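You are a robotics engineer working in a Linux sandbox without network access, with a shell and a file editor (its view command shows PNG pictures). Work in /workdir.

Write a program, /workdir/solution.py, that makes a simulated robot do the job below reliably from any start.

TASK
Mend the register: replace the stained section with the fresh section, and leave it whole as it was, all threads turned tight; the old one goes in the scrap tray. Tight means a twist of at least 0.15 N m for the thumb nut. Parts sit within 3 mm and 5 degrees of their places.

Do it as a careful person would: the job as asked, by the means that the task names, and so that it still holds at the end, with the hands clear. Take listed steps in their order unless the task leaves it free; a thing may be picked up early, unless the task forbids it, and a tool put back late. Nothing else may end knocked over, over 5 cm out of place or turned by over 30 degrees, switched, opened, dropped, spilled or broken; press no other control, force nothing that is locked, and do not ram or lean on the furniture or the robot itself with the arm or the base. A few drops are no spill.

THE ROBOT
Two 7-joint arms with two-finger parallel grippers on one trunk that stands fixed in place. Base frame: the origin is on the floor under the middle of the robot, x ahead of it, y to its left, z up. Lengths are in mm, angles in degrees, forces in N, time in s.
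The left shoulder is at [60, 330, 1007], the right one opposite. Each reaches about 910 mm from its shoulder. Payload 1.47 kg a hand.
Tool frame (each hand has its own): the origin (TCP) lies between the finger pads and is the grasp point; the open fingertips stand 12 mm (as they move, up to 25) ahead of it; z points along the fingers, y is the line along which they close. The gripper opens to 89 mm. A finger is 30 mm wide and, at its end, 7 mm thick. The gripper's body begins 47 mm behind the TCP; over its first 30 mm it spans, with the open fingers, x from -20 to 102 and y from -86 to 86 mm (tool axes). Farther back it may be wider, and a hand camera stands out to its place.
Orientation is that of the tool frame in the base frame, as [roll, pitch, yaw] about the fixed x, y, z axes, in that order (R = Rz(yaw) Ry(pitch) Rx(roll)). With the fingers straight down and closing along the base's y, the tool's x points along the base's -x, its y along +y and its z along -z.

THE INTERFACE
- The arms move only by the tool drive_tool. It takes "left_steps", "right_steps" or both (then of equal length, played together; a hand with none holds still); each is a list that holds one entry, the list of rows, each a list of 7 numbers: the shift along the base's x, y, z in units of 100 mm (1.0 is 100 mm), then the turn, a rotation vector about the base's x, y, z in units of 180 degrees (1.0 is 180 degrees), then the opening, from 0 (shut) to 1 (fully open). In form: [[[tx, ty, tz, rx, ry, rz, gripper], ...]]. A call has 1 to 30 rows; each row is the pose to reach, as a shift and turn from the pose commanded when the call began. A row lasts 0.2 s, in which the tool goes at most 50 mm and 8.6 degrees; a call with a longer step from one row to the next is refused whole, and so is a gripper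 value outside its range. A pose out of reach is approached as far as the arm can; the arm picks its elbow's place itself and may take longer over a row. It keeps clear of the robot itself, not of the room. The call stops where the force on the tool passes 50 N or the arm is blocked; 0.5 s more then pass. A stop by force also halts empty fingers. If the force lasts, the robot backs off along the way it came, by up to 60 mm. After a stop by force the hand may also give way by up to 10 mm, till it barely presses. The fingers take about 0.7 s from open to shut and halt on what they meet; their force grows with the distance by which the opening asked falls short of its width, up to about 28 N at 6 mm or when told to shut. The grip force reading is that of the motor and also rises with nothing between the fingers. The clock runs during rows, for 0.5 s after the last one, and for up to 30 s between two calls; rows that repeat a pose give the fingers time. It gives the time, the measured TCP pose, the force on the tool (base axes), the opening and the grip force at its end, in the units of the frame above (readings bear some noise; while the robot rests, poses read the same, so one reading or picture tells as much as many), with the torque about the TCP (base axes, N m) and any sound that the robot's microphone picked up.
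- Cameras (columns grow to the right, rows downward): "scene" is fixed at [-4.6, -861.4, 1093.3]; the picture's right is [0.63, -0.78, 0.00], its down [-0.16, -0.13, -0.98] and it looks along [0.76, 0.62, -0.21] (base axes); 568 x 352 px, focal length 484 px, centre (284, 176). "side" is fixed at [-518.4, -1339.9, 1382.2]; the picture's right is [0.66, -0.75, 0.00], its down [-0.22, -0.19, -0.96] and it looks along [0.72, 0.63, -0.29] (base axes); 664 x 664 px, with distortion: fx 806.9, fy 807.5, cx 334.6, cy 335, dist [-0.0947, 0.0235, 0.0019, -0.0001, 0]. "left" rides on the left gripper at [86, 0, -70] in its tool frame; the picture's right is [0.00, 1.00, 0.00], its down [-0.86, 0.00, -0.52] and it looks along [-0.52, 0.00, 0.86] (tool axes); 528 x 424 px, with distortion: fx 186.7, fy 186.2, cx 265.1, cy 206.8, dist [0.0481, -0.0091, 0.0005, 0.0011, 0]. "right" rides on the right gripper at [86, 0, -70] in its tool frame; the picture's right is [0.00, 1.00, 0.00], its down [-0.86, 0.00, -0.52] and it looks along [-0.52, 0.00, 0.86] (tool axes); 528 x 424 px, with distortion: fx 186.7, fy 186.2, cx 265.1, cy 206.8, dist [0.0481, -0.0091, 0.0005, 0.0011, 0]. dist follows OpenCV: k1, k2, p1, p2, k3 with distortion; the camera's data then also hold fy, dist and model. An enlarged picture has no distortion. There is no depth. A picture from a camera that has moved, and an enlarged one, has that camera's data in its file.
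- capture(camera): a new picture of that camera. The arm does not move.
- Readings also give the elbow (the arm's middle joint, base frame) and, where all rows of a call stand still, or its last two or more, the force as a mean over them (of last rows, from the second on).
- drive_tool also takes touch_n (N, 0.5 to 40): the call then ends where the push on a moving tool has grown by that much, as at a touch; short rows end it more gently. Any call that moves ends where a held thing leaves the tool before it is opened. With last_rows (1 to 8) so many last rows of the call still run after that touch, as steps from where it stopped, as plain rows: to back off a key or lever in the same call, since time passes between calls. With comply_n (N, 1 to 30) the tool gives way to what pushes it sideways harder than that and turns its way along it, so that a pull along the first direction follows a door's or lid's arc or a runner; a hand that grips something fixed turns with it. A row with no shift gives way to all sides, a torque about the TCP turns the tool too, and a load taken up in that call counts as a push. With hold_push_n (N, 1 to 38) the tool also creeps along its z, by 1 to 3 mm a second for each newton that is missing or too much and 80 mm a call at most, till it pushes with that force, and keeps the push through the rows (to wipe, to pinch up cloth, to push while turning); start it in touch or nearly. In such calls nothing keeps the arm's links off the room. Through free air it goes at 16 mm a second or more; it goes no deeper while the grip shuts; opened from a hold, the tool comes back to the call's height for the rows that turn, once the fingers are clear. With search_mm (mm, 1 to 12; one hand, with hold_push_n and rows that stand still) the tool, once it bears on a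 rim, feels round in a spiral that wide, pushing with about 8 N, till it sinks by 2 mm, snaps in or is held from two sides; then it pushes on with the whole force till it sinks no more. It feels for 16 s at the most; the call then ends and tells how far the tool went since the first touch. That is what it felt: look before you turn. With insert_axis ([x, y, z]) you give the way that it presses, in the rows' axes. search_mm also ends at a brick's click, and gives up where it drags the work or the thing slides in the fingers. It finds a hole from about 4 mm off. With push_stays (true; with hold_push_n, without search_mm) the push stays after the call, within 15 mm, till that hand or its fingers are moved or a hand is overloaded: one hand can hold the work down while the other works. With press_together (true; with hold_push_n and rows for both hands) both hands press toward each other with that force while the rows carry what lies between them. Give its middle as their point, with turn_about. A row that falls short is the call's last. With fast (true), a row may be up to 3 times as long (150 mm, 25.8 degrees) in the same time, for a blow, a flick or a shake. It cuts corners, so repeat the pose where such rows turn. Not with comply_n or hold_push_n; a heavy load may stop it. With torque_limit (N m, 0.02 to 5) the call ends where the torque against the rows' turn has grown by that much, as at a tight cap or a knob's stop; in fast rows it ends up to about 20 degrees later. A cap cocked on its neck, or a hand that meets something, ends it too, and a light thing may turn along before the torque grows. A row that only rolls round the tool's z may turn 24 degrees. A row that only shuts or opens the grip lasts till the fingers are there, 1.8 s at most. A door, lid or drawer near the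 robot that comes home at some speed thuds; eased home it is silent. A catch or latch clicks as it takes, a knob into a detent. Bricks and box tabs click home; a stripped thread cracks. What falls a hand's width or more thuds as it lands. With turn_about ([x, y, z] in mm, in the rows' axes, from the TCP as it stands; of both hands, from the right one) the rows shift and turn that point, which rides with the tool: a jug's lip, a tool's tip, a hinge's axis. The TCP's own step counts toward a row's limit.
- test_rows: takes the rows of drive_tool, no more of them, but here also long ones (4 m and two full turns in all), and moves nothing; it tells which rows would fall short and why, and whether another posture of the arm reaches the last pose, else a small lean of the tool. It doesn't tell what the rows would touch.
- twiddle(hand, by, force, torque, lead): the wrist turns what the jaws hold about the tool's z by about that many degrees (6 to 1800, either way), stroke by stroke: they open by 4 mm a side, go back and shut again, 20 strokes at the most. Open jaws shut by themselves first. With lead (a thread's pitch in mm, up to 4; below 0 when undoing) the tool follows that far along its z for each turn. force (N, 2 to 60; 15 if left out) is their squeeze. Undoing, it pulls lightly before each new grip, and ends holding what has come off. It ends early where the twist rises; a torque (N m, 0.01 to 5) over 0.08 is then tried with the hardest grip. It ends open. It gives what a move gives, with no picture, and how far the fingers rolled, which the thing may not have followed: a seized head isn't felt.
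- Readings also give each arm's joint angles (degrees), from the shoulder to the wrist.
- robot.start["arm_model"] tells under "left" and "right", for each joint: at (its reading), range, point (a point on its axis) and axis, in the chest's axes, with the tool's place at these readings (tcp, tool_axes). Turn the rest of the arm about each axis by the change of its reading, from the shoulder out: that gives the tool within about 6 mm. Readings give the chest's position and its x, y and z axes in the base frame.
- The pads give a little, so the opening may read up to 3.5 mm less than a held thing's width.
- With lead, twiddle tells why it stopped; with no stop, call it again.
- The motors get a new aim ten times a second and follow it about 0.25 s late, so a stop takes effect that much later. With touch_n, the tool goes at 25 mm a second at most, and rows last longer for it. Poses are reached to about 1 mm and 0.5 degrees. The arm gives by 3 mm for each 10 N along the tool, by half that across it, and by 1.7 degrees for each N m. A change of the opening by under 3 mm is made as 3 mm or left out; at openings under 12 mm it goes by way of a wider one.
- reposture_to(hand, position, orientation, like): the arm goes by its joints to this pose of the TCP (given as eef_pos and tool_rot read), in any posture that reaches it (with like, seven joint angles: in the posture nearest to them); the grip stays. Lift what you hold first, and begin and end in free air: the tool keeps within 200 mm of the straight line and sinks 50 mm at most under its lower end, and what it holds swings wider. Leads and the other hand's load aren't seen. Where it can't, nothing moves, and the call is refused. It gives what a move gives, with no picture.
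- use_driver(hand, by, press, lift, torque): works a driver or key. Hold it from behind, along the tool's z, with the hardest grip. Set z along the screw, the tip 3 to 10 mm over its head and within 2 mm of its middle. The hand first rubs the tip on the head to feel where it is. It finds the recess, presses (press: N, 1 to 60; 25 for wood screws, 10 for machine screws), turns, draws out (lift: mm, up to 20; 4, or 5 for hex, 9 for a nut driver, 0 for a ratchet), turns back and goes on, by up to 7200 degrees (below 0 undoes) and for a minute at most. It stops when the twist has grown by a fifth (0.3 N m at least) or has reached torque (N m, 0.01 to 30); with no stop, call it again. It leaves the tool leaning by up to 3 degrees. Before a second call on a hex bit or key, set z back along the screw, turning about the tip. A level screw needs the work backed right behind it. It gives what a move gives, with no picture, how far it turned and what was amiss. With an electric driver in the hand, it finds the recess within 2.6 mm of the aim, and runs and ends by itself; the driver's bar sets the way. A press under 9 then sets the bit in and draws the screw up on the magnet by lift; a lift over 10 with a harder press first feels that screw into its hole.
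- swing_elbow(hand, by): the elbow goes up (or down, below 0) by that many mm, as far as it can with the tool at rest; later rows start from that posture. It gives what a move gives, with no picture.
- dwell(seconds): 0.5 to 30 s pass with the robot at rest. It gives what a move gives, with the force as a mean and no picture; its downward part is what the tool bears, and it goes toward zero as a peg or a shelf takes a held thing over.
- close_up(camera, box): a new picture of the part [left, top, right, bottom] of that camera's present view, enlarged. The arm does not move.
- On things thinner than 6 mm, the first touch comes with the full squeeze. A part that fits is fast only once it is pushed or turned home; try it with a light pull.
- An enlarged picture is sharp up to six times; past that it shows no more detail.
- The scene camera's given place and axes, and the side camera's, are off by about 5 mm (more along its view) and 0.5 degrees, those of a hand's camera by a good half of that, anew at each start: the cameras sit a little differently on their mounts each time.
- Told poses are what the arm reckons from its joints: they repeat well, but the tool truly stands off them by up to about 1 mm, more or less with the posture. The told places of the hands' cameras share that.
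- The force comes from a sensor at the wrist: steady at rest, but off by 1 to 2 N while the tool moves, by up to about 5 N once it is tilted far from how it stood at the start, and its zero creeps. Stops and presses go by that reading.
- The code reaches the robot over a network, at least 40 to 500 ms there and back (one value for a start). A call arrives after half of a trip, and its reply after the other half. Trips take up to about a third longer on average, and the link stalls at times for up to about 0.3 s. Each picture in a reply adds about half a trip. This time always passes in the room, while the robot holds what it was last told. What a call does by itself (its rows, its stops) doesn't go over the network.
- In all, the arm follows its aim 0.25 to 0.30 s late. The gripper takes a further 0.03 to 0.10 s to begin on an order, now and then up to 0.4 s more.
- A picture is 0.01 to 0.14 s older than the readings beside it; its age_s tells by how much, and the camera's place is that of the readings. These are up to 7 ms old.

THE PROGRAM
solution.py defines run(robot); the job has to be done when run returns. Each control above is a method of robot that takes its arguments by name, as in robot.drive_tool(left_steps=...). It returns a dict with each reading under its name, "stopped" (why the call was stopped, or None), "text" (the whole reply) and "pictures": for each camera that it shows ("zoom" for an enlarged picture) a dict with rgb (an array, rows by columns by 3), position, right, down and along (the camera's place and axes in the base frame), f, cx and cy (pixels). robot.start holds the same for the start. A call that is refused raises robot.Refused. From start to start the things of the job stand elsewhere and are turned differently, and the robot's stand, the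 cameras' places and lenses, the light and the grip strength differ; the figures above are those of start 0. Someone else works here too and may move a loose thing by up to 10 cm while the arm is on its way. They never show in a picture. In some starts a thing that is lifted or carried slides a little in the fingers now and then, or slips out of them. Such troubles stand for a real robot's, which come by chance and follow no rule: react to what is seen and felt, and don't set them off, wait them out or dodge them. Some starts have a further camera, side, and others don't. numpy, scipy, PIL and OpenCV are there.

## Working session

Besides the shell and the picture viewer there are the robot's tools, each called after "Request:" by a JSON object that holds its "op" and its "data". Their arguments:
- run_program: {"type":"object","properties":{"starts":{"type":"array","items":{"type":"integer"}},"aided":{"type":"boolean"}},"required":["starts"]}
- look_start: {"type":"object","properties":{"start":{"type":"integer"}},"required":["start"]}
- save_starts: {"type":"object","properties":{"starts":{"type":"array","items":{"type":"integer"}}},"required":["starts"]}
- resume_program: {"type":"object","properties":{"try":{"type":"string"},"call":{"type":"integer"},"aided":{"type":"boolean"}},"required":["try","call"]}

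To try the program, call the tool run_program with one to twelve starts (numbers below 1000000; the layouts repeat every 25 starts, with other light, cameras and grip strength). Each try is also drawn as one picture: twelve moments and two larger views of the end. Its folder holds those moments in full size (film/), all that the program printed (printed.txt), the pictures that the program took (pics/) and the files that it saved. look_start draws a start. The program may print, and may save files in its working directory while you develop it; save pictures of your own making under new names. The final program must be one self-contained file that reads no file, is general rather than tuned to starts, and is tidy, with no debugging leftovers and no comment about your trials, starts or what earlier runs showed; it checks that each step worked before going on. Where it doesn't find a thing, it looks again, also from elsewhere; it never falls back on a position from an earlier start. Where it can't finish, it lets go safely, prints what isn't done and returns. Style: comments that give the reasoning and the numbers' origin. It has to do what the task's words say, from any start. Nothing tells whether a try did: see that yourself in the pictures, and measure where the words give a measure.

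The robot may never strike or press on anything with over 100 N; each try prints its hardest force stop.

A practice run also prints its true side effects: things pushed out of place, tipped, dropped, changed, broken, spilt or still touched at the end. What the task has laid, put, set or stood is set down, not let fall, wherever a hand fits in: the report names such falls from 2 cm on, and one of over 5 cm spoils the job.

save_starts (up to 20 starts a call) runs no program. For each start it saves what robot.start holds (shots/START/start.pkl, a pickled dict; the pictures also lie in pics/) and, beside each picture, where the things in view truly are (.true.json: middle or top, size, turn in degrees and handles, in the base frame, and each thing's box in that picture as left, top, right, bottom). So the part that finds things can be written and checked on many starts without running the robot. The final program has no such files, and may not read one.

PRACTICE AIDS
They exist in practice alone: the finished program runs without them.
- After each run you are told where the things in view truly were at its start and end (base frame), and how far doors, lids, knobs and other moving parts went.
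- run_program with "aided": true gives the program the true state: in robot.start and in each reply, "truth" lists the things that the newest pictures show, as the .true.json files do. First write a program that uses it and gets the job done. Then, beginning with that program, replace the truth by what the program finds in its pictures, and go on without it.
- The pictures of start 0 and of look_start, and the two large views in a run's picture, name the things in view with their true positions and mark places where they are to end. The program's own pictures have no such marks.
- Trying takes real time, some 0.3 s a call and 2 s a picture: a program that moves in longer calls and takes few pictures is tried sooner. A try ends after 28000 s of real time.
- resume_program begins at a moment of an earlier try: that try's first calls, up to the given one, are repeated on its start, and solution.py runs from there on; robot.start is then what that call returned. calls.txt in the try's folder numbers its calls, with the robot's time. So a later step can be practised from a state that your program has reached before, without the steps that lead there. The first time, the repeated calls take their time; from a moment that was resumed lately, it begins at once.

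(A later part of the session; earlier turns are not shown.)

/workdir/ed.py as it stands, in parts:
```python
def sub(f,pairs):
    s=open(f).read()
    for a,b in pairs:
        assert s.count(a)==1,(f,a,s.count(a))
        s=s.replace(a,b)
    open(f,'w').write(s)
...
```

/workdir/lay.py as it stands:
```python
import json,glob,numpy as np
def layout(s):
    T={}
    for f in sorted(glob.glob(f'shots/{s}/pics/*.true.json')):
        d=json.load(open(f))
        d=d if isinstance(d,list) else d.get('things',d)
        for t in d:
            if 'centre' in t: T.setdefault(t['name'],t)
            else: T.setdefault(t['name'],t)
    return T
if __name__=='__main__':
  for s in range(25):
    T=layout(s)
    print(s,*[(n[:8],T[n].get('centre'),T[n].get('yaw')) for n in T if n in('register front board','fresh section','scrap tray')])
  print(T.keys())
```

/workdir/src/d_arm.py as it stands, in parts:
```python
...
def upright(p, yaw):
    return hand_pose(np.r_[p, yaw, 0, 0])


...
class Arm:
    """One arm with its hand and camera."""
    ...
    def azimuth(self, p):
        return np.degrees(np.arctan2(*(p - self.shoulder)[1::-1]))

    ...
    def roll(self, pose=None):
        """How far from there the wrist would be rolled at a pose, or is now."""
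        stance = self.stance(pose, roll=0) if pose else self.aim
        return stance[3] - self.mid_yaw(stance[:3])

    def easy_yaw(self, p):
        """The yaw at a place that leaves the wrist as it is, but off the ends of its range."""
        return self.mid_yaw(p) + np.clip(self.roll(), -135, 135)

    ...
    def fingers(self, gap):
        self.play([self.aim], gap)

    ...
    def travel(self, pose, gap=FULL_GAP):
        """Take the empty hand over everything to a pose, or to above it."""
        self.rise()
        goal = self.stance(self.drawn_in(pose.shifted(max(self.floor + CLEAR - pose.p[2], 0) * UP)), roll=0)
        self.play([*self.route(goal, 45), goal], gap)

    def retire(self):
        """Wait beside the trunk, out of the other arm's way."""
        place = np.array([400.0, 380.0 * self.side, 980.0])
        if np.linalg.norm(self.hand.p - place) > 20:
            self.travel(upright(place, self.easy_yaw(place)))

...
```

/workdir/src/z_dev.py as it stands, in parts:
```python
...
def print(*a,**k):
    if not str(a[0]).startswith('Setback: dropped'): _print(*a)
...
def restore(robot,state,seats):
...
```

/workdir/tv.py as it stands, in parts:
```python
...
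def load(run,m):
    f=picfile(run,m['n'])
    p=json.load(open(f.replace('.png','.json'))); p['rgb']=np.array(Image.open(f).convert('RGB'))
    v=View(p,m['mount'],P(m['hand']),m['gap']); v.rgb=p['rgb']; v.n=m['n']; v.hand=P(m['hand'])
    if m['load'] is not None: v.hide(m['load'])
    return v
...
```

```bash
cd /workdir && cat src/c_vision.py src/z_dev.py; cat /tmp/x_drop.py; cat build.sh lg
```

```text
# --------------------------------------------------------------------------- seeing

# How far each freedom (x, y, z and the turns about them) of a fitted pose may give.
FLAT = np.array([30, 30, 0.01, 0.01, 0.01, 20])     # lying level at a known height
LEVEL = np.array([30, 30, 10, 0.01, 0.01, 20])      # lying level
FALLEN = np.array([30, 30, 10, 10, 10, 20])         # lying anyhow
HELD = np.array([10, 0.5, 1, 0.3, 3, 0.3])          # between two flat pads
SNUG = np.array([1, 1, 0.01, 0.01, 0.01, 0.7])      # known but for the play on the posts
MOUNT = np.array([3, 3, 3, 0.3, 0.3, 0.3])          # the stated error of a hand camera's seat
FOUND = 0.62                # share of its edges that a thing must show; clutter reaches about half
SURE = 0.76                 # share that a long thing cannot show by its long sides alone


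def tip_length(gap):
    """How far the fingertips stand ahead of the TCP: the fingers swing forward as they shut."""
    return float(np.interp(gap, [0, 24, 32, 55, 65, 89], [25.0, 25.7, 25.3, 22.5, 20.6, 12.5]))


class View:
    """A hand camera's picture, with the parts that the hand hides masked."""

    def __init__(self, picture, mount, hand, gap):
        axes = np.column_stack([picture["right"], picture["down"], picture["along"]])
        self.told = Pose(picture["position"], R=Rot.from_matrix(axes))
        self.camera = self.told.nudged(mount)
        self.focal = np.array([picture["f"], picture.get("fy", picture["f"])])
        self.centre = np.array([picture["cx"], picture["cy"]]) - 0.5
        self.dist = picture.get("dist", np.zeros(5))
        self.image = cv2.GaussianBlur(np.asarray(picture["rgb"], np.float32), (0, 0), 0.7)
        self.free = np.ones(self.image.shape[:2], np.float32)
        tip = tip_length(gap)
        for side in (-1, 1):    # each finger's pad and its linkage, then the palm
            self.hide(hand(box_corners((-17, 17), side * (gap / 2 + np.array([-1, 11])), (tip - 45, tip + 2))))
            self.hide(hand(box_corners((-20, 20), side * (gap / 2 + np.array([-1, 40])), (-55, tip - 40))))
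        self.hide(hand(box_corners((-20, 22), (-86, 86), (-65, -45))))

    def hide(self, corners):
        pixels = np.clip(self.project(corners), -3000, 3000)
        cv2.fillConvexPoly(self.free, cv2.convexHull(pixels.astype(np.int32)), 0.0)

    def project(self, points, camera=None):
        q = (camera or self.camera).inv()(points)
        x, y = np.moveaxis(q[..., :2] / np.maximum(q[..., 2:], 1.0), -1, 0)
        k1, k2, p1, p2, k3 = self.dist
        r2 = np.minimum(x * x + y * y, 4.0)     # the lens model folds back outside the picture
        k = 1 + r2 * (k1 + r2 * (k2 + r2 * k3))
        bent = np.stack([x * k + 2 * p1 * x * y + p2 * (r2 + 2 * x * x),
                         y * k + p1 * (r2 + 2 * y * y) + 2 * p2 * x * y], -1)
        return self.centre + self.focal * bent

    def sample(self, pixels):
        """Colours at these pixels, and whether each is in free view."""
        grid = np.clip(pixels, -3000, 3000).reshape(len(pixels), -1, 2).astype(np.float32)
        colour = cv2.remap(self.image, grid, None, cv2.INTER_LINEAR, borderMode=cv2.BORDER_REPLICATE)
        free = cv2.remap(self.free, grid, None, cv2.INTER_LINEAR) > 0.99
        return colour.reshape(*pixels.shape[:-1], 3), free.reshape(pixels.shape[:-1])


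class Edges:
    """Edge strength across each piece of a shape, as one view shows it within reach of a pose."""

    def __init__(self, view, shape, pose, reach):
        eye = pose.inv()(view.camera.p)
        mids, halves, cues, weights = map(np.array, zip(*(piece for part in shape for piece in part.pieces(eye))))
        a, b = view.project(pose(mids - halves)), view.project(pose(mids + halves))
        along = (b - a) / np.maximum(np.linalg.norm(b - a, axis=1, keepdims=True), 1e-6)
        normal = np.c_[along[:, 1], -along[:, 0]]
        scale = view.focal[0] / np.maximum(view.camera.inv()(pose(mids))[:, 2], 30.0)   # pixels per mm
        per_mm = 2 * np.median(scale)           # the profiles are sampled at half pixels
        middle = int(min((reach + 2) * per_mm, 150)) + 8
        self.offsets = np.arange(-middle, middle + 1) * 0.5
        line = a[:, None] + (b - a)[:, None] * np.linspace(0, 1, 7)[:, None]
        colour, free = view.sample(line[:, :, None] + normal[:, None, None] * self.offsets[:, None])
        colour, free = colour.mean(1), free.all(1)
        # Changes are taken relative to the brightness nearby, so that shade does not weaken them.
        bright = ndimage.uniform_filter1d(ndimage.maximum_filter1d(colour, 17, axis=1), 5, axis=1) + 12

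        def step(blur):
            change = ndimage.gaussian_filter1d(colour, blur, axis=1, order=1) * 5 * blur / bright
            return np.where(cues.any(1)[:, None], np.einsum("nkc,nc->nk", change, cues), np.linalg.norm(change, axis=2))

        # A border shows both sharply and through a blur of 1 mm, which a printed line does not.
        strength = np.maximum(np.minimum(step(1.2), step(max(per_mm, 2.5))), 0) * free
        keep = free[:, middle - 3:middle + 4].all(1)
        self.view, self.total, self.weights, self.strength = view, weights.sum(), weights[keep], strength[keep]
        self.mids, self.normal, self.scale = mids[keep], normal[keep], scale[keep]
        self.base = view.project(pose(self.mids))

    def shift(self, pose, camera=None):
        """How far each piece moves across itself, in pixels, for another pose or camera."""
        return np.sum((self.view.project(pose(self.mids), camera) - self.base) * self.normal, 1)

    def slopes(self, pose, mount=None):
        """The shift of each piece for a unit change in each freedom of the pose, and of the mount."""
        small = np.eye(6) * 0.01
        shifts = [self.shift(pose.nudged(d)) for d in small]
        if mount is not None:
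            shifts += [self.shift(pose, self.view.told.nudged(mount + d)) for d in small]
        return np.array(shifts) / 0.01

    def support(self, shifts):
        """Total edge strength under many trial shifts (trials by pieces)."""
        soft = ndimage.gaussian_filter1d(self.strength / (self.strength + 0.2), 1 + np.median(self.scale), axis=1)
        index = np.clip(np.round(2 * (shifts - self.offsets[0])).astype(int), 0, len(self.offsets) - 1)
        return soft[np.arange(len(soft)), index] @ self.weights

    def peaks(self, spread):
        """Offset and strength of the best edge within about spread mm of each piece."""
        s = self.strength
        top = (s[:, 1:-1] >= s[:, :-2]) & (s[:, 1:-1] > s[:, 2:])
        near = np.exp(-0.5 * (self.offsets[1:-1] / (spread * self.scale[:, None] + 0.7)) ** 2)
        k, rows = np.argmax(top * near * s[:, 1:-1], 1) + 1, np.arange(len(s))
        before, peak, after = s[rows, k - 1], s[rows, k], s[rows, k + 1]
        fine = np.clip(0.5 * (after - before) / np.maximum(2 * peak - before - after, 1e-6), -0.5, 0.5)
        return self.offsets[k] + 0.5 * fine, peak * top[rows, k - 1]


def edges_in(views, shape, pose, reach):
    return [e for e in (Edges(view, shape, pose, reach) for view in views) if len(e.mids)]


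def rough_fit(views, shape, pose, reach, give):
    """The best of many trial poses within reach, drawn in rounds ever closer to the best so far."""
    edges = [(e, e.slopes(pose)) for e in edges_in(views, shape, pose, 2 * reach)]
    ranges = (give >= 1) * reach * np.array([1, 1, 1, 1.5, 1, 0.6])     # turns that move a plate's rim about as far
    best = np.zeros((20, 6))
    for scatter in np.random.default_rng(0).uniform(-1, 1, (3, 100, 20, 6)):
        trials = (best + scatter * ranges).reshape(-1, 6)
        support = sum(e.support(trials @ slopes) for e, slopes in edges) - 1e-3 * np.linalg.norm(trials, axis=1)
        best, ranges = trials[np.argsort(-support)[:20]], 0.4 * ranges
    return pose.nudged(best[0])


def fit(views, shape, pose, reach=0.0, give=FLAT, mount=None):
    """Fit a shape's edges to the views, from up to reach mm off, by robust least squares.

    Gives the pose and the share of the shape's edges found there. With mount, the camera's
    seat on the hand is fitted too, in place."""
    if reach:
        pose = rough_fit(views, shape, pose, reach, give)
    offset = np.zeros(6)
    stiffness = 1 / (give if mount is None else np.r_[give, MOUNT])
    for spread in (2.0, 1.5, 1.0, 0.6, 0.4):
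        if mount is not None:
            for view in views:
                view.camera = view.told.nudged(mount)
        edges = edges_in(views, shape, pose, 2.5 * spread)
        if not edges:
            return pose, 0.0
        rows, misses = [np.diag(stiffness)], [-stiffness * (offset if mount is None else np.r_[offset, mount])]
        found = 0.0
        for e in edges:
            miss, strength = e.peaks(spread)
            # An edge is good to about half a pixel; faint and outlying ones count for less.
            w = 2 * np.sqrt(e.weights * strength / (strength + 0.1)) / (1 + (miss / (spread * e.scale + 0.5)) ** 2)
            rows.append(e.slopes(pose, mount).T * w[:, None])
            misses.append(miss * w)
            found += e.weights @ ((strength > 0.08) & (np.abs(miss) < 0.6 * e.scale + 0.7))
        d = np.linalg.lstsq(np.vstack(rows), np.concatenate(misses), rcond=None)[0]
        pose, offset = pose.nudged(d[:6]), offset + d[:6]
        if mount is not None:
            mount += d[6:]
    # A glimpse of less than about half of the shape must not pass for the whole.
    return pose, found / max(sum(e.weights.sum() for e in edges), 0.55 * edges[0].total)


def ring_scores(gx, gy, free, radius):
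    """How well a nut's rim and bore fit round each cell. Brass is now darker, now brighter than
    its ground, so gradients are squared as complex numbers, which makes both signs agree."""
    field = np.sum((gx + 1j * gy) ** 2, 2)
    field *= free / (np.abs(field) + 0.03 ** 2)
    z = np.arange(-15, 16) + 1j * np.arange(-15, 16)[:, None]
    ring = (np.abs(np.abs(z) - radius) < 1.0) + 1.5 * (np.abs(np.abs(z) - 3.3) < 1.0)
    kernel = ring * np.exp(2j * np.angle(z)) / ring.sum()
    yield 0.0, sum(cv2.filter2D(part(field).astype(np.float32), -1, part(kernel)) for part in (np.real, np.imag))


def rectangle_scores(gx, gy, free, size):
    """How well a rectangle fits round each cell, turn by turn: the inward flux of the unit
    gradient through its sides, which is a box sum of that gradient's divergence."""
    norm = free / (np.hypot(gx, gy) + 0.04)
    sink = -(np.gradient(gx * norm, axis=1) + np.gradient(gy * norm, axis=0)).astype(np.float32)
    box = tuple(int(s / 2) * 2 + 1 for s in size)
    for yaw in np.arange(0, 180, 270 / size[0]):    # a step moves the ends by about two cells
        turn = cv2.getRotationMatrix2D((len(sink) // 2,) * 2, yaw, 1.0)
        flux = cv2.boxFilter(cv2.warpAffine(sink, turn, sink.shape), -1, box, normalize=False) / (2 * sum(box))
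        yield yaw, cv2.warpAffine(flux, turn, sink.shape, flags=cv2.INTER_LINEAR | cv2.WARP_INVERSE_MAP)


def candidates(view, outline, centre, radius):
    """Scores and poses of the likeliest places within radius of centre for a thing lying at its height."""
    size = np.ptp(outline.corners, axis=0)
    is_round = np.isclose(*size)
    cell = np.clip(size[1] / 23, 1.0, 4.0)
    n = int((radius + size[0] / 2 + 10) / cell)
    x, y = np.meshgrid(*[np.arange(-n, n + 1) * cell] * 2)
    colour, free = view.sample(view.project(np.stack([x, y, 0 * x + outline.z], -1) + centre))
    gy, gx = np.gradient(cv2.GaussianBlur(np.log(colour + 12), (0, 0), 1.0 if is_round else 1.6), axis=(0, 1))
    best, best_yaw = np.zeros(x.shape), np.zeros(x.shape)
    for yaw, score in (ring_scores(gx, gy, free, size[0] / 2) if is_round
                       else rectangle_scores(gx @ outline.cue, gy @ outline.cue, free, size / cell)):
        best_yaw[score > best] = yaw
        best = np.maximum(best, score)
    best[np.hypot(x, y) > radius] = 0
    for _ in range(4):
        k = np.unravel_index(np.argmax(best), best.shape)
        if best[k] > 0.2:
            for flip in (0,) if is_round else (0, 180):
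                middle = Pose(centre + np.array([x[k], y[k], 0]), best_yaw[k] + flip)
                yield best[k], middle * Pose(at(-outline.corners.mean(0), 0))
        best[np.hypot(x - x[k], y - y[k]) < size[1] / 2] = 0


def spot(views, shape, centres, radius, give=FLAT, allowed=lambda pose: True):
    """Search the views for a shape round any of the centres; gives the best pose and its share of edges."""
    guesses = [guess for view in views for centre in centres for guess in candidates(view, shape[0], centre, radius)]
    guesses = [pose for _, pose in sorted(guesses, key=lambda guess: -guess[0]) if allowed(pose)]
    guesses = guesses[:10 + 4 * len(centres)]
    if give is FALLEN:      # a tilted plate still shows as a level one of the wrong width
        guesses = [rough_fit(views, shape, pose.nudged([0, 0, 0, roll, 0, 0]), 14, give)
                   for pose in guesses for roll in (0, -35, 35)]
    fits = [fit(views, shape, pose, 8, give) for pose in guesses]
    fits = [(pose, share) for pose, share in fits if allowed(pose)]
    if not fits:
        return None, 0.0
    return fit(views, shape, max(fits, key=lambda result: result[1])[0], 0, give)



# ===== development logging =====
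import sys,time,traceback,pickle
np.set_printoptions(precision=2,suppress=True,linewidth=200)
_LOG=[None]; _T=[0.0]; _N=[0]; _TRUTH={}; _VIEWS=[]; _FITS=[]
def log(*a):
    if _LOG[0] is None: _LOG[0]=open('log.txt','w')
    _print(f'[{_N[0]} {_T[0]:.0f}]',*a,file=_LOG[0],flush=True)
_print=print
def print(*a,**k):
    if not str(a[0]).startswith('Setback: dropped'): _print(*a)
def _who(k=2,n=4):
    f=sys._getframe(k); out=[]
    while f and len(out)<n:
        nm=f.f_code.co_name
        if nm in('persist','_persist'): break
        if not nm.startswith(('_','<')) and nm not in('play','move','shift'): out.append(nm)
        f=f.f_back
    return '<'.join(out)
Pose.__repr__=lambda s:f'({s.p[0]:.1f} {s.p[1]:.1f} {s.p[2]:.1f} y{s.yaw:.1f}'+(f' t{s.tilt:.1f})' if s.tilt>.05 else ')')
class _Robot:
    def __init__(s,r): s.r=r; s.start=r.start; s.Refused=r.Refused
    def __getattr__(s,n):
        def _call(**k):
            _N[0]+=1
            o=getattr(s.r,n)(**k); _T[0]=o.get('t',_T[0])
            if n=='drive_tool':
                a='left' if 'left_steps' in k else 'right'
                ex=[l for l in o['text'].split('\n') if not l.startswith(('t:','left_','right_','chest','left joints','right joints','stopped'))]
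                log(' ',a[0],_who(n=3),len(k[a+'_steps'][0]),{x:y for x,y in k.items() if 'steps' not in x} or '',o[a+'_eef_pos'],o[a+'_tool_rot'],'F',o[a+'_ft_force'],'T',o[a+'_ft_torque'],'g',o[a+'_finger_gap'],'J7',o[a+'_joint angles'][6],(o['stopped'] or '')[:60],ex or '')
            elif o.get('truth'):
                for t in o['truth']:
                    key=t['name']; c=t.get('centre',t.get('top'))
                    val=(tuple(c),t.get('yaw'),t.get('tilt'))
                    if 'centre' not in t or key not in('register back board','register front board','thumb nut','stained section','fresh section','scrap tray'): continue
                    if val not in _TRUTH.setdefault(key,[])[-(3 if 'nut' in key else 1):]:
                        _TRUTH[key].append(val); log('      TRUTH',key,*val)
            return o
        return _call
_view=Arm.view
def _v(s,*a,**k):
    v=_view(s,*a,**k); v.n=_N[0]; open('views.txt','a').write(f'{v.n} ')
    v.meta=dict(n=v.n,arm=s.name,mount=s.mount.copy(),hand=(s.hand.p,s.hand.R.as_quat()),gap=s.gap,load=s.held.corners(s.hand*s.grip,margin=2) if s.held and k.get('mask_load',True) else None)
    return v
Arm.view=_v
_fit=fit; _spot=spot; _D=[0]
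def fit(views,shape,pose,reach=0.0,give=FLAT,mount=None):
    r=_fit(views,shape,pose,reach,give,mount)
    if not _D[0]:
        log('    fit',_who(),[v.n for v in views],pose,'->',r[0],f'q={r[1]:.2f}',mount if mount is not None else '')
        _FITS.append(dict(who=_who(),views=[v.meta for v in views],shape=[(type(o).__name__,o.__dict__) for o in shape],pose=(pose.p,pose.R.as_quat()),out=(r[0].p,r[0].R.as_quat()),reach=reach,give=give,q=r[1]))
    return r
def spot(views,shape,centres,radius,give=FLAT,*a):
    _D[0]+=1; t=time.process_time()
    try: r=_spot(views,shape,centres,radius,give,*a)
    finally: _D[0]-=1
    log('    spot',_who(),[v.n for v in views],r[0],f'q={r[1]:.2f}',f'{time.process_time()-t:.1f}s')
    _FITS.append(dict(who='spot<'+_who(),views=[v.meta for v in views],shape=[(type(o).__name__,o.__dict__) for o in shape],centres=np.array(centres),radius=radius,out=r[0] and (r[0].p,r[0].R.as_quat()),give=give,q=r[1]))
    return r
_p=Bench.persist
def _persist(s,step,*a):
    log('STEP',step.__name__,*[getattr(x,'name',x) for x in a])
    r=_p(s,step,*a)
    log('STATE',repr(dict(arms=[(float(x.floor),np.round(x.mount,3).tolist()) for x in s.arms],things=[t.pose and np.round([*t.pose.p,t.pose.yaw],2).tolist() for t in [s.board]+s.things])))
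    return r
Bench.persist=_persist
_mi=Mishap.__init__
def _m(s,*a): _mi(s,*a); log('MISHAP',*a)
Mishap.__init__=_m
_run=run
def run(robot):
    t=time.time()
    try: _run(_Robot(robot))
    except Exception: log(traceback.format_exc()); print(traceback.format_exc()[-250:])
    pickle.dump(_FITS,open('fits.pkl','wb'))
    print('sim',_T[0],'calls',_N[0],'real',round(time.time()-t))

def restore(robot,state,seats):
    robot.start.setdefault('pictures',{})
    for c in ('left','right'):
        robot.start['pictures'][c]=robot.capture(camera=c)['pictures'][c]; open('views.txt','a').write(f'{_N[0]} ')
    J=Repair(robot)
    for a,(f,m) in zip(J.arms,state['arms']): a.floor=f; a.mount=np.array(m)
    for t,p in zip([J.board]+J.things,state['things']): t.pose=p and Pose(p[:3],p[3])
    for t,c,z in zip([J.stained,J.fresh,J.cover],'sfc',[SECTION_SEAT,SECTION_SEAT,COVER_SEAT]): J.reseat(t,Pose(z*UP) if c in seats else None)
    for k,n in enumerate(J.nuts): J.reseat(n,Pose(at(POSTS[k],NUT_SEAT)) if str(k) in seats else None)
    return J

# dev: deliberate drops near obstacles, and a reverse-torque test at the end
_play=Arm.play; _J=[None]; _left=[0]; _rng=[None]; _unseen=[0]
def _pl(s,stances,gaps=None,**o):
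    J=_J[0]
    if s.held and gaps is None and _left[0] and s.held is not J.register and 'hold_push_n' not in o and 'lower' not in _who() and 'hole' not in _who():
        t=s.held; ks=[]
        for k,st in enumerate(stances):
            p=hand_pose(st)*s.grip
            if t.corners(p)[:,2].min()>s.floor+J.headroom(t,p)-8 and min(t.apart(p.p,p.yaw,x,x.pose) for x in (J.register,J.tray))<8: ks.append(k)
        if ks and _rng[0].random()<(.7 if len(ks)>1 and 'carry' in _who() else .2):
            k=_rng[0].choice(ks); _left[0]-=1; s.held=None
            st=np.array([s.aim,*stances]); end=st[k]+(st[k+1]-st[k])*_rng[0].uniform(.3,1)
            _play(s,[*stances[:k],end,end],[0]*(k+1)+[t.size[1]+12]); s.held=t
            log('DROP',t.name,J.register.pose.inv()*s.hand*s.grip)
            raise Mishap(f'dropped {s.lose().name}')
    return _play(s,stances,gaps,**o)
Arm.play=_pl
_search=Bench.search
def _se(s,t):
    try: _search(s,t); log('FOUND',t.name,s.register.pose.inv()*t.pose)
    except Mishap as e:
        if 'seen' in str(e): raise Stuck(str(e))
        raise
Bench.search=_se
def _run(robot):
    J=_J[0]=Repair(robot); _rng[0]=np.random.default_rng(SEED+int(abs(sum(robot.start['left_eef_pos']))*10))
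    try:
        for w,*st in J.steps():
            _left[0]=2; J.persist(*st)
    except Stuck as e: print('STUCK',w,e); return
    for nut in J.nuts:
        arm,_=J.reach_for(nut); J.regrip(arm,nut,1,shut=False); tare=arm.twist; arm.fingers(0); out=[]
        for k in range(14): J.turn_nut(arm,nut,3 if k<6 else 8,0 if k else 7); out.append(round(100*(arm.twist-tare)))
        print('undo',out)
SEED=0
#!/bin/bash
cd /workdir
if [ "$1" = final ]; then cat src/[a-f]_*.py > solution.py; else cat src/[a-f]_*.py src/z_dev.py $1 > solution.py; fi
python3 -c "import solution" && wc -l solution.py
#!/bin/bash
# lg run from to [all]
awk -v a=$2 -v b=$3 '{n=substr($1,2)+0} n>=a&&n<=b' /workdir/runs/$1/log.txt | grep -v "STATE\|miniature\|leaflet\|brass knob\|TRUTH scrap tray.*None" | if [ -z "$4" ]; then grep -v "^\[[0-9 ]*\]   [lr] "; else cat; fi | sed 's/  */ /g; s/, / /g; s/\.0\([ )]\)/\1/g; s/approach<reach_for/ar/; s/slip_over_posts/sop/; s/<put_plate_on//; s/<put_nut_on//; s/stopped in row \([0-9]*\) ([a-z ]*): the/STOP\1/; s/ J7 [-0-9.]*//; s/'touch_n': /t/; s/'hold_push_n': /push/' | cut -c1-${W:-200}
```

```bash
cd /workdir && W=300 ./lg 017_start6 205 217 all
```

```text
[205 394] l fingers<let_go<set_down 1 [619.3 237.4 777.1] [-179.8 -5.2 31.9] F [-0.9 0.5 0.2] T [-0.07 -0.15 -0.01] g 65.2 
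[206 396] l rise<let_go<set_down 5 [619.4 237.3 860.8] [-179.5 -5.3 31.8] F [-0.6 0.6 0.2] T [-0.08 -0.11 0.0] g 65.2 
[207 396] TRUTH register front board (621 239 755) -148 0
[207 396] fit look<set_down<shift_to<take_cover_off [207] (621.4 238.7 751.2 y-148) -> (621 238.3 751.3 y-148) q=0.89 
[207 396] fit look<set_down<shift_to<take_cover_off [207] (621 238.3 751.3 y32) -> (621.1 238.2 751.3 y32) q=0.46 
[207 396] STEP scrap_stained
[208 398] l travel<retire<use 8 [399.8 379.3 980.1] [179.8 0.2 49.7] F [-0.9 0.5 0.1] T [-0.08 -0.14 0.01] g 88.8 
[209 401] r travel<approach<inspect 11 [689.1 -170.5 890.3] [179.7 0.1 -95.4] F [0.4 0.7 0.0] T [-0.11 0.05 0.0] g 88.8 
[210 401] fit glance<approach<inspect<scrap_stained [210] (633.5 67.9 751.3 y-88) -> (632 70.4 751.3 y-88.3) q=0.81 
[210 401] fit glance<approach<inspect<scrap_stained [210] (767.2 262.3 751.3 y-105.6) -> (764.9 265.3 751.3 y-104.7) q=0.80 
[210 401] fit glance<approach<inspect<scrap_stained [210] (621 238.3 751.3 y-148) -> (618.3 242.3 751.3 y-147.3) q=0.46 
[210 401] spot spot_near<glance<approach<inspect [210] (553.5 190.2 751.3 y-90.7) q=0.50 0.2s
[210 401] fit glance<approach<inspect<scrap_stained [210] (725.6 114.2 751.3 y-38.7) -> (723.7 116.4 751.3 y-37.4) q=0.77 
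[210 401] fit glance<approach<inspect<scrap_stained [210] (679.1 202 751.3 y-54.7) -> (677.4 206 751.3 y-54.7) q=0.88 
[211 401] fit look<approach<inspect<scrap_stained [211] (688.8 -170.8 750.9 y84.9) -> (692.4 -171.3 750.9 y84.8) q=1.00 
[211 401] fit look<approach<inspect<scrap_stained [211] (692.4 -171.3 750.9 y-95.2) -> (692.4 -171.3 750.9 y-95.2) q=1.00 
[212 404] r travel<ar 7 [648.8 -7.9 897.7] [-179.8 0 -90.2] F [0.4 0.5 0.5] T [-0.09 0.06 0.01] g 88.8 ['right hand out of reach approached as far as the arm can: row 5 (row 5: joint 1 at its end (1 is at the shoulder); short by 36 mm and 1 degrees)']
[213 404] fit glance<ar<pick [213] (692.4 -171.3 750.9 y84.8) -> (691.9 -171.1 750.9 y84.7) q=0.71 
[213 404] fit glance<ar<pick [213] (767.2 262.3 751.3 y-105.6) -> (766.6 263.9 751.3 y-105.7) q=1.00 
[213 404] fit glance<ar<pick [213] (621 238.3 751.3 y-148) -> (619.3 240.6 751.3 y-148.1) q=0.83 
[213 404] fit glance<ar<pick [213] (725.6 114.2 751.3 y-38.7) -> (723.9 115 751.3 y-35.9) q=0.98 
[213 404] fit glance<ar<pick [213] (679.1 202 751.3 y-54.7) -> (677.7 203.9 751.3 y-48.4) q=0.96 
[214 404] fit look<ar<pick [214] (633.5 67.9 750.9 y-88) -> (632.7 69.1 750.9 y-88.1) q=0.91 
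[214 404] fit look<ar<pick [214] (632.7 69.1 750.9 y91.9) -> (633.7 68.8 750.9 y92.3) q=0.32 
[215 405] r settle<descend<reach_for 5 [648.2 -5.8 896.3] [-179.9 0 -90.1] F [0.3 0.3 0.2] T [-0.06 0.03 0.0] g 66.8 ['right hand out of reach approached as far as the arm can: row 1 (row 1: joint 1 at its end (1 is at the shoulder); short by 17 mm and 0 degrees)']
[216 406] r settle<descend<reach_for 5 [646.9 -5 895.1] [-179.9 0 -90.1] F [0.5 0.4 0.3] T [-0.07 0.06 0.0] g 66.8 ['right hand out of reach approached as far as the arm can: row 1 (row 1: joint 1 at its end (1 is at the shoulder); short by 16 mm and 0 degrees)']
[217 406] r settle<descend<reach_for 5 [646.7 -3.6 892.8] [-179.9 0 -90.1] F [0.4 0.4 0.5] T [-0.06 0.05 0.01] g 66.8 ['right hand out of reach approached as far as the arm can: row 1 (row 1: joint 1 at its end (1 is at the shoulder); short by 16 mm and 0 degrees)']
[217 406] MISHAP the right hand does not get to its place
```

```bash
cd /workdir && ls runs/017_start6 runs/017_start6/pics | head -30; sed -n 205,216p runs/017_start6/calls.txt | cut -c1-300; grep -h "out of reach" runs/*/log.txt | sed 's/.*(row [0-9]*: //; s/; short by.*//' | sort | uniq -c; grep -c "out of reach" runs/*/log.txt | grep -v ":0"
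```

```text
runs/017_start6:
calls.txt
film
film.png
fits.pkl
log.txt
pics
printed.txt
solution.py
views.txt

runs/017_start6/pics:
000_left.json
000_left.png
000_right.json
000_right.png
000_scene.json
000_scene.png
000_side.json
000_side.png
003_right.json
003_right.png
004_left.json
004_left.png
020_left.json
020_left.png
021_zoom.json
021_zoom.png
023_left.json
023_left.png
205 394.2 s drive_tool
206 395.8 s drive_tool
207 395.9 s close_up
208 398.2 s drive_tool
209 401.2 s drive_tool
210 401.3 s capture
211 401.6 s close_up
212 403.6 s drive_tool
213 403.7 s capture
214 403.9 s close_up
215 404.8 s drive_tool
216 405.7 s drive_tool
     57 joint 1 at its end (1 is at the shoulder)
     44 joint 1, 7 at its end (1 is at the shoulder)
     12 joint 7 at its end (1 is at the shoulder)
      1 the arm would meet the robot's body
runs/010_start0/log.txt:17
runs/010_start9/log.txt:6
runs/011_start0/log.txt:10
runs/011_start9/log.txt:2
runs/017_start1/log.txt:18
runs/017_start5/log.txt:1
runs/017_start6/log.txt:32
runs/017_start7/log.txt:28
```

```bash
cd /workdir && python3 -c "
import pickle
s=pickle.load(open('shots/0/start.pkl','rb'))
import pprint
pprint.pprint(s['arm_model'],width=200)
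print([k for k in s])
"; ls; cat mock.py | head -80
```

```text
{'left': {'at': [25.1, 0.24, 8.23, 112.74, -0.08, 67.03, -146.78],
          'axis': [[0.0, 0.0, -1.0], [0.4241, 0.9056, 0.0], [-0.0037, 0.0017, -1.0], [0.5493, 0.8356, -0.0006], [-0.7692, 0.506, 0.3903], [0.5498, 0.8353, 0.0007], [-0.0003, -0.0006, 1.0]],
          'point': [[60.0, 330.0, 0.0], [60.0, 330.0, 0.0], [61.1, 329.5, 293.0], [105.0, 300.6, 292.8], [393.7, 110.8, 230.5], [393.7, 110.8, 230.5], [457.2, 69.0, 133.5]],
          'range': [[-175.0, 175.0], [-116.0, 118.0], [-175.0, 175.0], [-3.0, 181.0], [-175.0, 175.0], [-95.0, 178.0], [-175.0, 175.0]],
          'slides': [False, False, False, False, False, False, False],
          'tcp': [457.3, 69.1, -16.3],
          'tool_axes': [[-1.0, 0.0023, -0.0003], [0.0023, 1.0, 0.0006], [0.0003, 0.0006, -1.0]]},
 'right': {'at': [63.23, -37.32, -35.5, 123.9, -20.6, 88.07, -145.57],
           'axis': [[0.0, 0.0, 1.0], [-0.8928, 0.4504, 0.0], [-0.2731, -0.5413, 0.7952], [-0.5188, 0.779, 0.3521], [0.8247, 0.5646, -0.0339], [-0.5649, 0.8252, 0.0005], [-0.0005, 0.0002, -1.0]],
           'point': [[60.0, -330.0, 0.0], [60.0, -330.0, 0.0], [-20.0, -488.6, 233.0], [22.5, -472.0, 258.9], [322.4, -299.8, 319.8], [322.4, -299.8, 319.8], [385.1, -256.8, 222.8]],
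           'range': [[-175.0, 175.0], [-116.0, 118.0], [-175.0, 175.0], [-3.0, 181.0], [-175.0, 175.0], [-95.0, 178.0], [-175.0, 175.0]],
           'slides': [False, False, False, False, False, False, False],
           'tcp': [385.0, -256.8, 73.0],
           'tool_axes': [[-1.0, 0.0006, 0.0005], [0.0006, 1.0, 0.0002], [-0.0005, 0.0002, -1.0]]}}
['stopped', 'text', 't', 'left_eef_pos', 'left_tool_rot', 'left_ft_force', 'left_ft_torque', 'left_finger_gap', 'left_finger_force', 'left_joint angles', 'left_elbow', 'right_eef_pos', 'right_tool_rot', 'right_ft_force', 'right_ft_torque', 'right_finger_gap', 'right_finger_force', 'right_joint angles', 'right_elbow', 'chest position', 'chest axes', 'pictures', 'arm_model']
build.sh
dr
ed.py
ev
lay.py
lay2.py
lg
lib0.py
mock.py
mont.py
old
pics
runs
shots
solution.py
sop.py
src
start0
t1.py
t2.py
t3.py
tq.py
tv.py
view
"""kinematic mock: checks logic, row limits and room on all layouts"""
import pickle,glob,sys
from lay import layout
from PIL import Image
exec(''.join(open(f).read() for f in sorted(glob.glob('src/[a-f]_*.py'))))
np.set_printoptions(precision=1,suppress=True,linewidth=200)
import json,os
BOARDS={0:(700,-200,-98),2:(775,0,-90),5:(735,-90,-92),6:(784,-20,-92),8:(700,20,-86),13:(700,-90,-95),17:(690,40,-83),18:(720,-5,-92),21:(730,20,-90)}
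if os.path.exists('boards.json'): BOARDS.update({int(k):v for k,v in json.load(open('boards.json')).items()})
class Mock:
    class Refused(Exception): pass
    def __init__(s,n):
        s.start=pickle.load(open(f'shots/{n}/start.pkl','rb')); s.o={k:v for k,v in s.start.items() if k!='pictures'}; s.t=0; s.turn=0; s.calls=0; s.worst=0; s.roll=0
    def drive_tool(s,**k):
        a='left' if 'left_steps' in k else 'right'; arm=[x for x in s.job.arms if x.name==a][0]; o=s.o; J=s.job
        P=Pose(o[a+'_eef_pos'],R=Rot.from_euler('xyz',o[a+'_tool_rot'],degrees=True)); last=P; tot=0; o['stopped']=None; s.calls+=1
        for r in k[a+'_steps'][0]:
            r=np.array(r); Q=Pose(P.p+100*r[:3],R=Rot.from_rotvec(180*r[3:6],degrees=True)*P.R)
            d=(last.R.inv()*Q.R).as_rotvec(degrees=True)
            assert np.linalg.norm(Q.p-last.p)<50 and (np.linalg.norm(d)<8.6 or (np.linalg.norm(d)<24 and np.hypot(*d[:2])<1 and np.linalg.norm(Q.p-last.p)<2)),(d,Q.p-last.p)
            last=Q; tot-=d[2]; s.t+=.2; s.worst=max(s.worst,arm.stretch(Q))
            if 'torque_limit' in k:
                s.turn+=abs(d[2])
                if s.turn>2200:
                    o['stopped']='torque'; s.turn=0
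                    break
        g=r[6]*89
        if g==0: g=23 if (arm.held in J.nuts or o[a+'_finger_gap']<53) else 55
        if k.get('touch_n')==TOUCH:
            if arm.held:
                p=Q*arm.grip; z=arm.held.corners(p)[:,2].min(); sup=s.z0
                if arm.held is not J.register and J.register.apart(J.register.pose.p,J.register.pose.yaw,type('x',(),dict(extent=lambda a:0)),p)<0: sup+=NUT_SEAT+6.5 if arm.held in J.nuts else COVER_SEAT if arm.held is J.cover else SECTION_SEAT
                if np.linalg.norm((p.p-J.tray.pose.p)[:2])<30: sup+=4
            else: z=Q.p[2]-tip_length(g); sup=s.z0+(62.6 if abs(g-12)<.1 and Q.p[2]>s.z0+60 and np.linalg.norm((Q.p-J.register.pose.p)[:2])<60 else 0)
            if z<sup: Q.p[2]+=sup-z; o['stopped']='touch'
        s.t+=.8
        o[a+'_eef_pos']=Q.p; o[a+'_tool_rot']=Q.R.as_euler('xyz',degrees=True); o[a+'_finger_gap']=g
        o[a+'_joint angles']=[0]*6+[45+arm.side*(arm.aim[3]+tot-arm.mid_yaw(Q.p))]; s.roll=max(s.roll,abs(o[a+'_joint angles'][6]-45))
        o[a+'_ft_torque']=[0,0,o[a+'_ft_torque'][2]+.08 if abs(tot+12)<.1 and r[6]==0 else 0]
        return o
def trial(n,rng=None):
    T=layout(n); m=Mock(n); J=m.job=Repair(m); z=m.z0=T['register back board']['foot_top_z'][0]; notes=[]; drawn=[]
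    def survey():
        b=T.get('short work board'); b=BOARDS.get(n) or (*b['centre'][:2],b['yaw'])
        J.board.pose=Pose(at(b,z),b[2]); J.tray.pose=Pose(at(T['scrap tray']['top'],z),T['scrap tray']['yaw']+90)
        for t,nm in((J.register,'register back board'),(J.fresh,'fresh section')): t.pose=Pose(at(T[nm]['centre'],z),T[nm]['yaw'])
        while rng:
            t=[J.register,J.fresh,J.tray][rng.integers(3)]; p=t.pose.shifted(rng.uniform(30,100)*heading(rng.uniform(0,360))).turned(rng.uniform(-30,30))
            if min(t.apart(p.p,p.yaw,*o) for o in J.lying(t))>15 and J.inside(p.p).min()>40 and J.nearest_arm(p.p).span(p.p)<(835 if t is J.fresh else 780): t.pose=p; break
        for t in J.board,*dict(J.lying()): drawn.append((t,t.pose,1))
        J.feel_board({})
    J.survey=survey
    def cal(arm): J.use(arm); arm.mount[0]=1e-3
    J.calibrate=cal; J.look=lambda *a,**k:True; J.check_grip=lambda *a,**k:True; J.glance=lambda *a,**k:True
    Arm.details=Arm.view=lambda *a,**k:None
    globals()['fit']=lambda v,s,p,*a,**k:(p,1.0)
    sd=J.set_down; rk=J.shove
    def set_down(arm,goal):
        t=arm.held; notes.append(f"{arm.name[0]}:{t.name[:3]} r{room(t,goal.p,goal.yaw,J.lying(t,J.tray if t is J.stained else None)):.0f} s{arm.span(goal.p):.0f}"+(f" L{180-arm.hand.tilt:.0f}" if arm.hand.tilt<179 else '')); drawn.append((t,goal,2)); sd(arm,goal)
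    def rake(t): p=t.pose.p; rk(t); notes.append(f'SHOVE {t.name[:3]} {(t.pose.p-p)[:2].round().astype(int)}')
    J.set_down=set_down; J.shove=rake
    try:
        for w,*st in J.steps(): J.persist(*st)
    except Stuck as e: notes.append('STUCK '+str(e))
    print(n,f't{m.t:.0f} n{m.calls} w{m.worst:.0f} R{m.roll:.0f}',' | '.join(x for x in notes if len(sys.argv)>2 or x[0]=='S' or 'L' in x or ' r-' in x or x.split()[1][1:].isdigit() and int(x.split()[1][1:])<15),flush=True)
    im=np.full((240,420,3),255,np.uint8)
    for t,p,w in drawn:
        c=p(np.c_[rectangle(*t.size[:2]),np.zeros(4)]); col=dict(w=(150,120,60),s=(200,0,0),r=(0,140,0),f=(0,0,255),c=(0,0,0),t=(220,160,0))[t.name[0]]
        cv2.polylines(im,[np.c_[(370-c[:,1])*.45,(990-c[:,0])*.45].astype(np.int32)],True,col,w)
    cv2.putText(im,str(n),(5,20),0,.6,(0,0,0)); return im
if __name__=='__main__':
    rng=np.random.default_rng(int(sys.argv[1])) if len(sys.argv)>1 else None
    from multiprocessing import Pool
    ims=Pool(2).starmap(trial,[(n,rng and np.random.default_rng(int(sys.argv[1])*100+n)) for n in range(25)])
    Image.fromarray(np.vstack([np.hstack(ims[i*5:i*5+5]) for i in range(5)])).save('view/lay.png')
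```

```bash
cd /workdir && python3 - <<'E'
from ed import sub
sub('src/z_dev.py',"""'J7',o[a+'_joint angles'][6],""","""'J',*[round(j) for j in o[a+'_joint angles']],""")
E
sed -i 's/ J7 \[-0-9.\]\*\/\//@@@\/\//' lg; cat ed.py; grep STATE runs/017_start6/log.txt | tail -1 > /tmp/st.txt; cat > /tmp/x_j.py <<E
def _run(robot):
    J=restore(robot,$(sed 's/.*STATE //' /tmp/st.txt),'s')
    last={}
    rd=Arm.read
    def read(s,o): last.update(o); rd(s,o)
    Arm.read=read
    def show(w,a): print(w,a.name[0],np.round(a.hand.p).astype(int),[round(j) for j in last[a.name+'_joint angles']],np.round(last[a.name+'_elbow']).astype(int),round(last['t']))
    for a in J.arms:
        a.fingers(89); show('now',a)
        def tour():
            for p in (690,170,890),(632,-69,890),(560,0,940),(720,100,890),(632,-69,890):
                p=np.array(p,float)*[1,a.side,1]; a.travel(upright(p,a.easy_yaw(p))); show('go',a)
            a.retire(); show('ret',a)
        if a.name=='right': tour()
        j=last[a.name+'_joint angles']
        try:
            o=robot.reposture_to(hand=a.name,position=last[a.name+'_eef_pos'],orientation=last[a.name+'_tool_rot'],like=[-a.side*a.azimuth(a.hand.p),-15,0,j[3],0,j[5],45+a.side*a.roll()]); a.read(o); a.aim=a.measured; show('rep',a); print(o['stopped'],o['text'][:150])
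        except robot.Refused as e: print(e)
        tour(); tour()
E
./build.sh /tmp/x_j.py
```

```text
def sub(f,pairs):
    s=open(f).read()
    for a,b in pairs:
        assert s.count(a)==1,(f,a,s.count(a))
        s=s.replace(a,b)
    open(f,'w').write(s)
def cut(f,a,b,new):
    s=open(f).read(); i=s.index(a); j=s.index(b,i); open(f,'w').write(s[:i]+new+s[j:])
1585 solution.pyTraceback (most recent call last):
  File "<stdin>", line 2, in <module>
TypeError: sub() takes 2 positional arguments but 3 were given
```

```bash
cd /workdir && python3 - <<'E'
from ed import sub
sub('src/z_dev.py',[("""'J7',o[a+'_joint angles'][6],""","""'J',*[round(j) for j in o[a+'_joint angles']],""")])
E
./build.sh /tmp/x_j.py
```

```text
1585 solution.py
```

Request:
{"op": "resume_program", "data": {"try": "017_start6", "call": 208}}

```text
start 6: the program ran to its end; ended at 476 s after 36 calls; force stops 0; side effects: none; picture: runs/018_start6/film.png
truly, at the start (base frame, mm): register back board middle [725.0, 126.0, 782.0], turned -40.0 degrees; blue section middle [725.0, 127.0, 764.0], turned -40.0 degrees; pink section middle [725.0, 127.0, 773.0], turned -40.0 degrees; yellow section middle [725.0, 127.0, 782.0], turned -40.0 degrees; fresh section middle [897.0, 280.0, 756.0], turned -107.0 degrees; register front board middle [725.0, 126.0, 799.0], turned -40.0 degrees; thumb nut middle [693.0, 174.0, 809.0], turned -40.0 degrees; thumb nut middle [777.0, 103.0, 809.0], turned -40.0 degrees; stained section middle [725.0, 127.0, 791.0], turned -40.0 degrees; scrap tray top [692.0, -171.0, 755.0], turned 175.0 degrees; scrap tray middle [692.0, -171.0, 764.0], turned 175.0 degrees
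truly, at the end (base frame, mm): register back board middle [633.0, 68.0, 782.0], turned -88.0 degrees; blue section middle [634.0, 68.0, 764.0], turned -88.0 degrees; pink section middle [634.0, 68.0, 773.0], turned -88.0 degrees; yellow section middle [634.0, 68.0, 782.0], turned -88.0 degrees; fresh section middle [768.0, 262.0, 756.0], turned -106.0 degrees; register front board middle [621.0, 239.0, 755.0], turned -148.0 degrees; thumb nut middle [724.0, 114.0, 757.0], turned 172.0 degrees; thumb nut middle [679.0, 202.0, 757.0], turned -169.0 degrees; stained section middle [633.0, 68.0, 791.0], turned -88.0 degrees; scrap tray top [692.0, -171.0, 755.0], turned 175.0 degrees; scrap tray middle [692.0, -171.0, 764.0], turned 175.0 degrees
, 175] [ 267 -309 1220] 405
go r [ 717 -102  890] [175, -71, -106, 44, -65, 92, 175] [ 345 -302 1088] 407
go r [716 -99 890] [176, -71, -106, 45, -65, 92, 175] [ 345 -302 1088] 408
ret r [ 400 -381  980] [134, 30, -148, 139, 17, 69, 141] [   4 -232 1282] 411
rep r [ 400 -381  980] [3, -26, -10, 139, -5, 66, 160] [ -20 -344 1293] 414
None t: 414.4
left_eef_pos: [399.9, 379.6, 980.4]
left_tool_rot: [179.9, 0.1, 49.7]
left_ft_force: [-0.7, 0.4, 0.1]
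left_ft_torque: [-0.06, -0.12, 0.01]
le
go r [ 690 -171  890] [14, 40, 0, 73, 0, 67, 157] [ 281 -274 1198] 418
go r [632  69 890] [33, 55, 4, 47, -4, 78, 158] [ 285 -179 1131] 421
go r [560   0 941] [30, 26, 4, 86, -2, 67, 158] [ 211 -238 1247] 422
go r [ 717 -101  890] [20, 54, -2, 48, 1, 78, 156] [ 313 -240 1135] 424
go r [632  70 890] [33, 55, 4, 46, -4, 78, 158] [ 285 -178 1130] 427
ret r [ 400 -379  980] [8, -26, -14, 139, -7, 66, 163] [ -19 -353 1293] 431
go r [ 689 -169  889] [17, 40, -4, 73, 3, 67, 156] [ 279 -267 1198] 433
go r [632  69 890] [34, 55, 1, 46, -1, 78, 157] [ 283 -176 1131] 435
go r [560   0 940] [33, 26, 0, 86, 0, 67, 157] [ 208 -233 1247] 437
go r [ 717 -101  890] [21, 54, -5, 48, 4, 77, 155] [ 312 -236 1136] 439
go r [632  69 890] [36, 55, -2, 47, 2, 78, 156] [ 281 -174 1131] 441
ret r [ 400 -380  981] [13, -26, -19, 138, -9, 67, 164] [ -20 -366 1291] 444
now l [400 380 980] [113, 40, -132, 137, 30, 75, 14] [  32  166 1254] 445
rep l [400 380 980] [10, -26, -16, 139, -7, 67, 48] [ -20  359 1292] 448
None t: 448.1
left_eef_pos: [400.1, 380.4, 980.1]
left_tool_rot: [179.9, 0.3, 49.6]
left_ft_force: [-0.5, 0.3, 0.2]
left_ft_torque: [-0.05, -0.08, 0.0]
lef
go l [690 170 890] [18, 40, -6, 73, 4, 68, 39] [ 279  263 1197] 451
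go l [632 -69 890] [35, 54, 0, 48, 0, 77, 42] [ 280  177 1135] 453
go l [560   0 940] [33, 26, 0, 87, 0, 67, 41] [ 207  233 1247] 454
go l [718 100 890] [21, 54, -4, 48, 4, 77, 40] [ 312  237 1135] 456
go l [632 -69 890] [35, 55, 0, 46, 0, 78, 41] [ 282  174 1130] 458
ret l [400 380 979] [14, -27, -20, 139, -10, 67, 50] [ -21  369 1291] 462
go l [690 170 890] [21, 40, -10, 72, 7, 68, 38] [ 278  257 1196] 464
go l [632 -69 890] [36, 55, -3, 46, 2, 78, 41] [ 280  173 1131] 467
go l [560   0 940] [39, 26, -7, 86, 3, 68, 40] [ 202  224 1246] 468
go l [718 102 890] [23, 54, -9, 48, 8, 78, 38] [ 310  232 1135] 470
go l [632 -69 891] [37, 55, -5, 46, 4, 78, 40] [ 279  170 1130] 472
ret l [400 380 980] [20, -28, -24, 139, -12, 67, 52] [ -21  382 1289] 476
sim 475.6 calls 36 real 47
```

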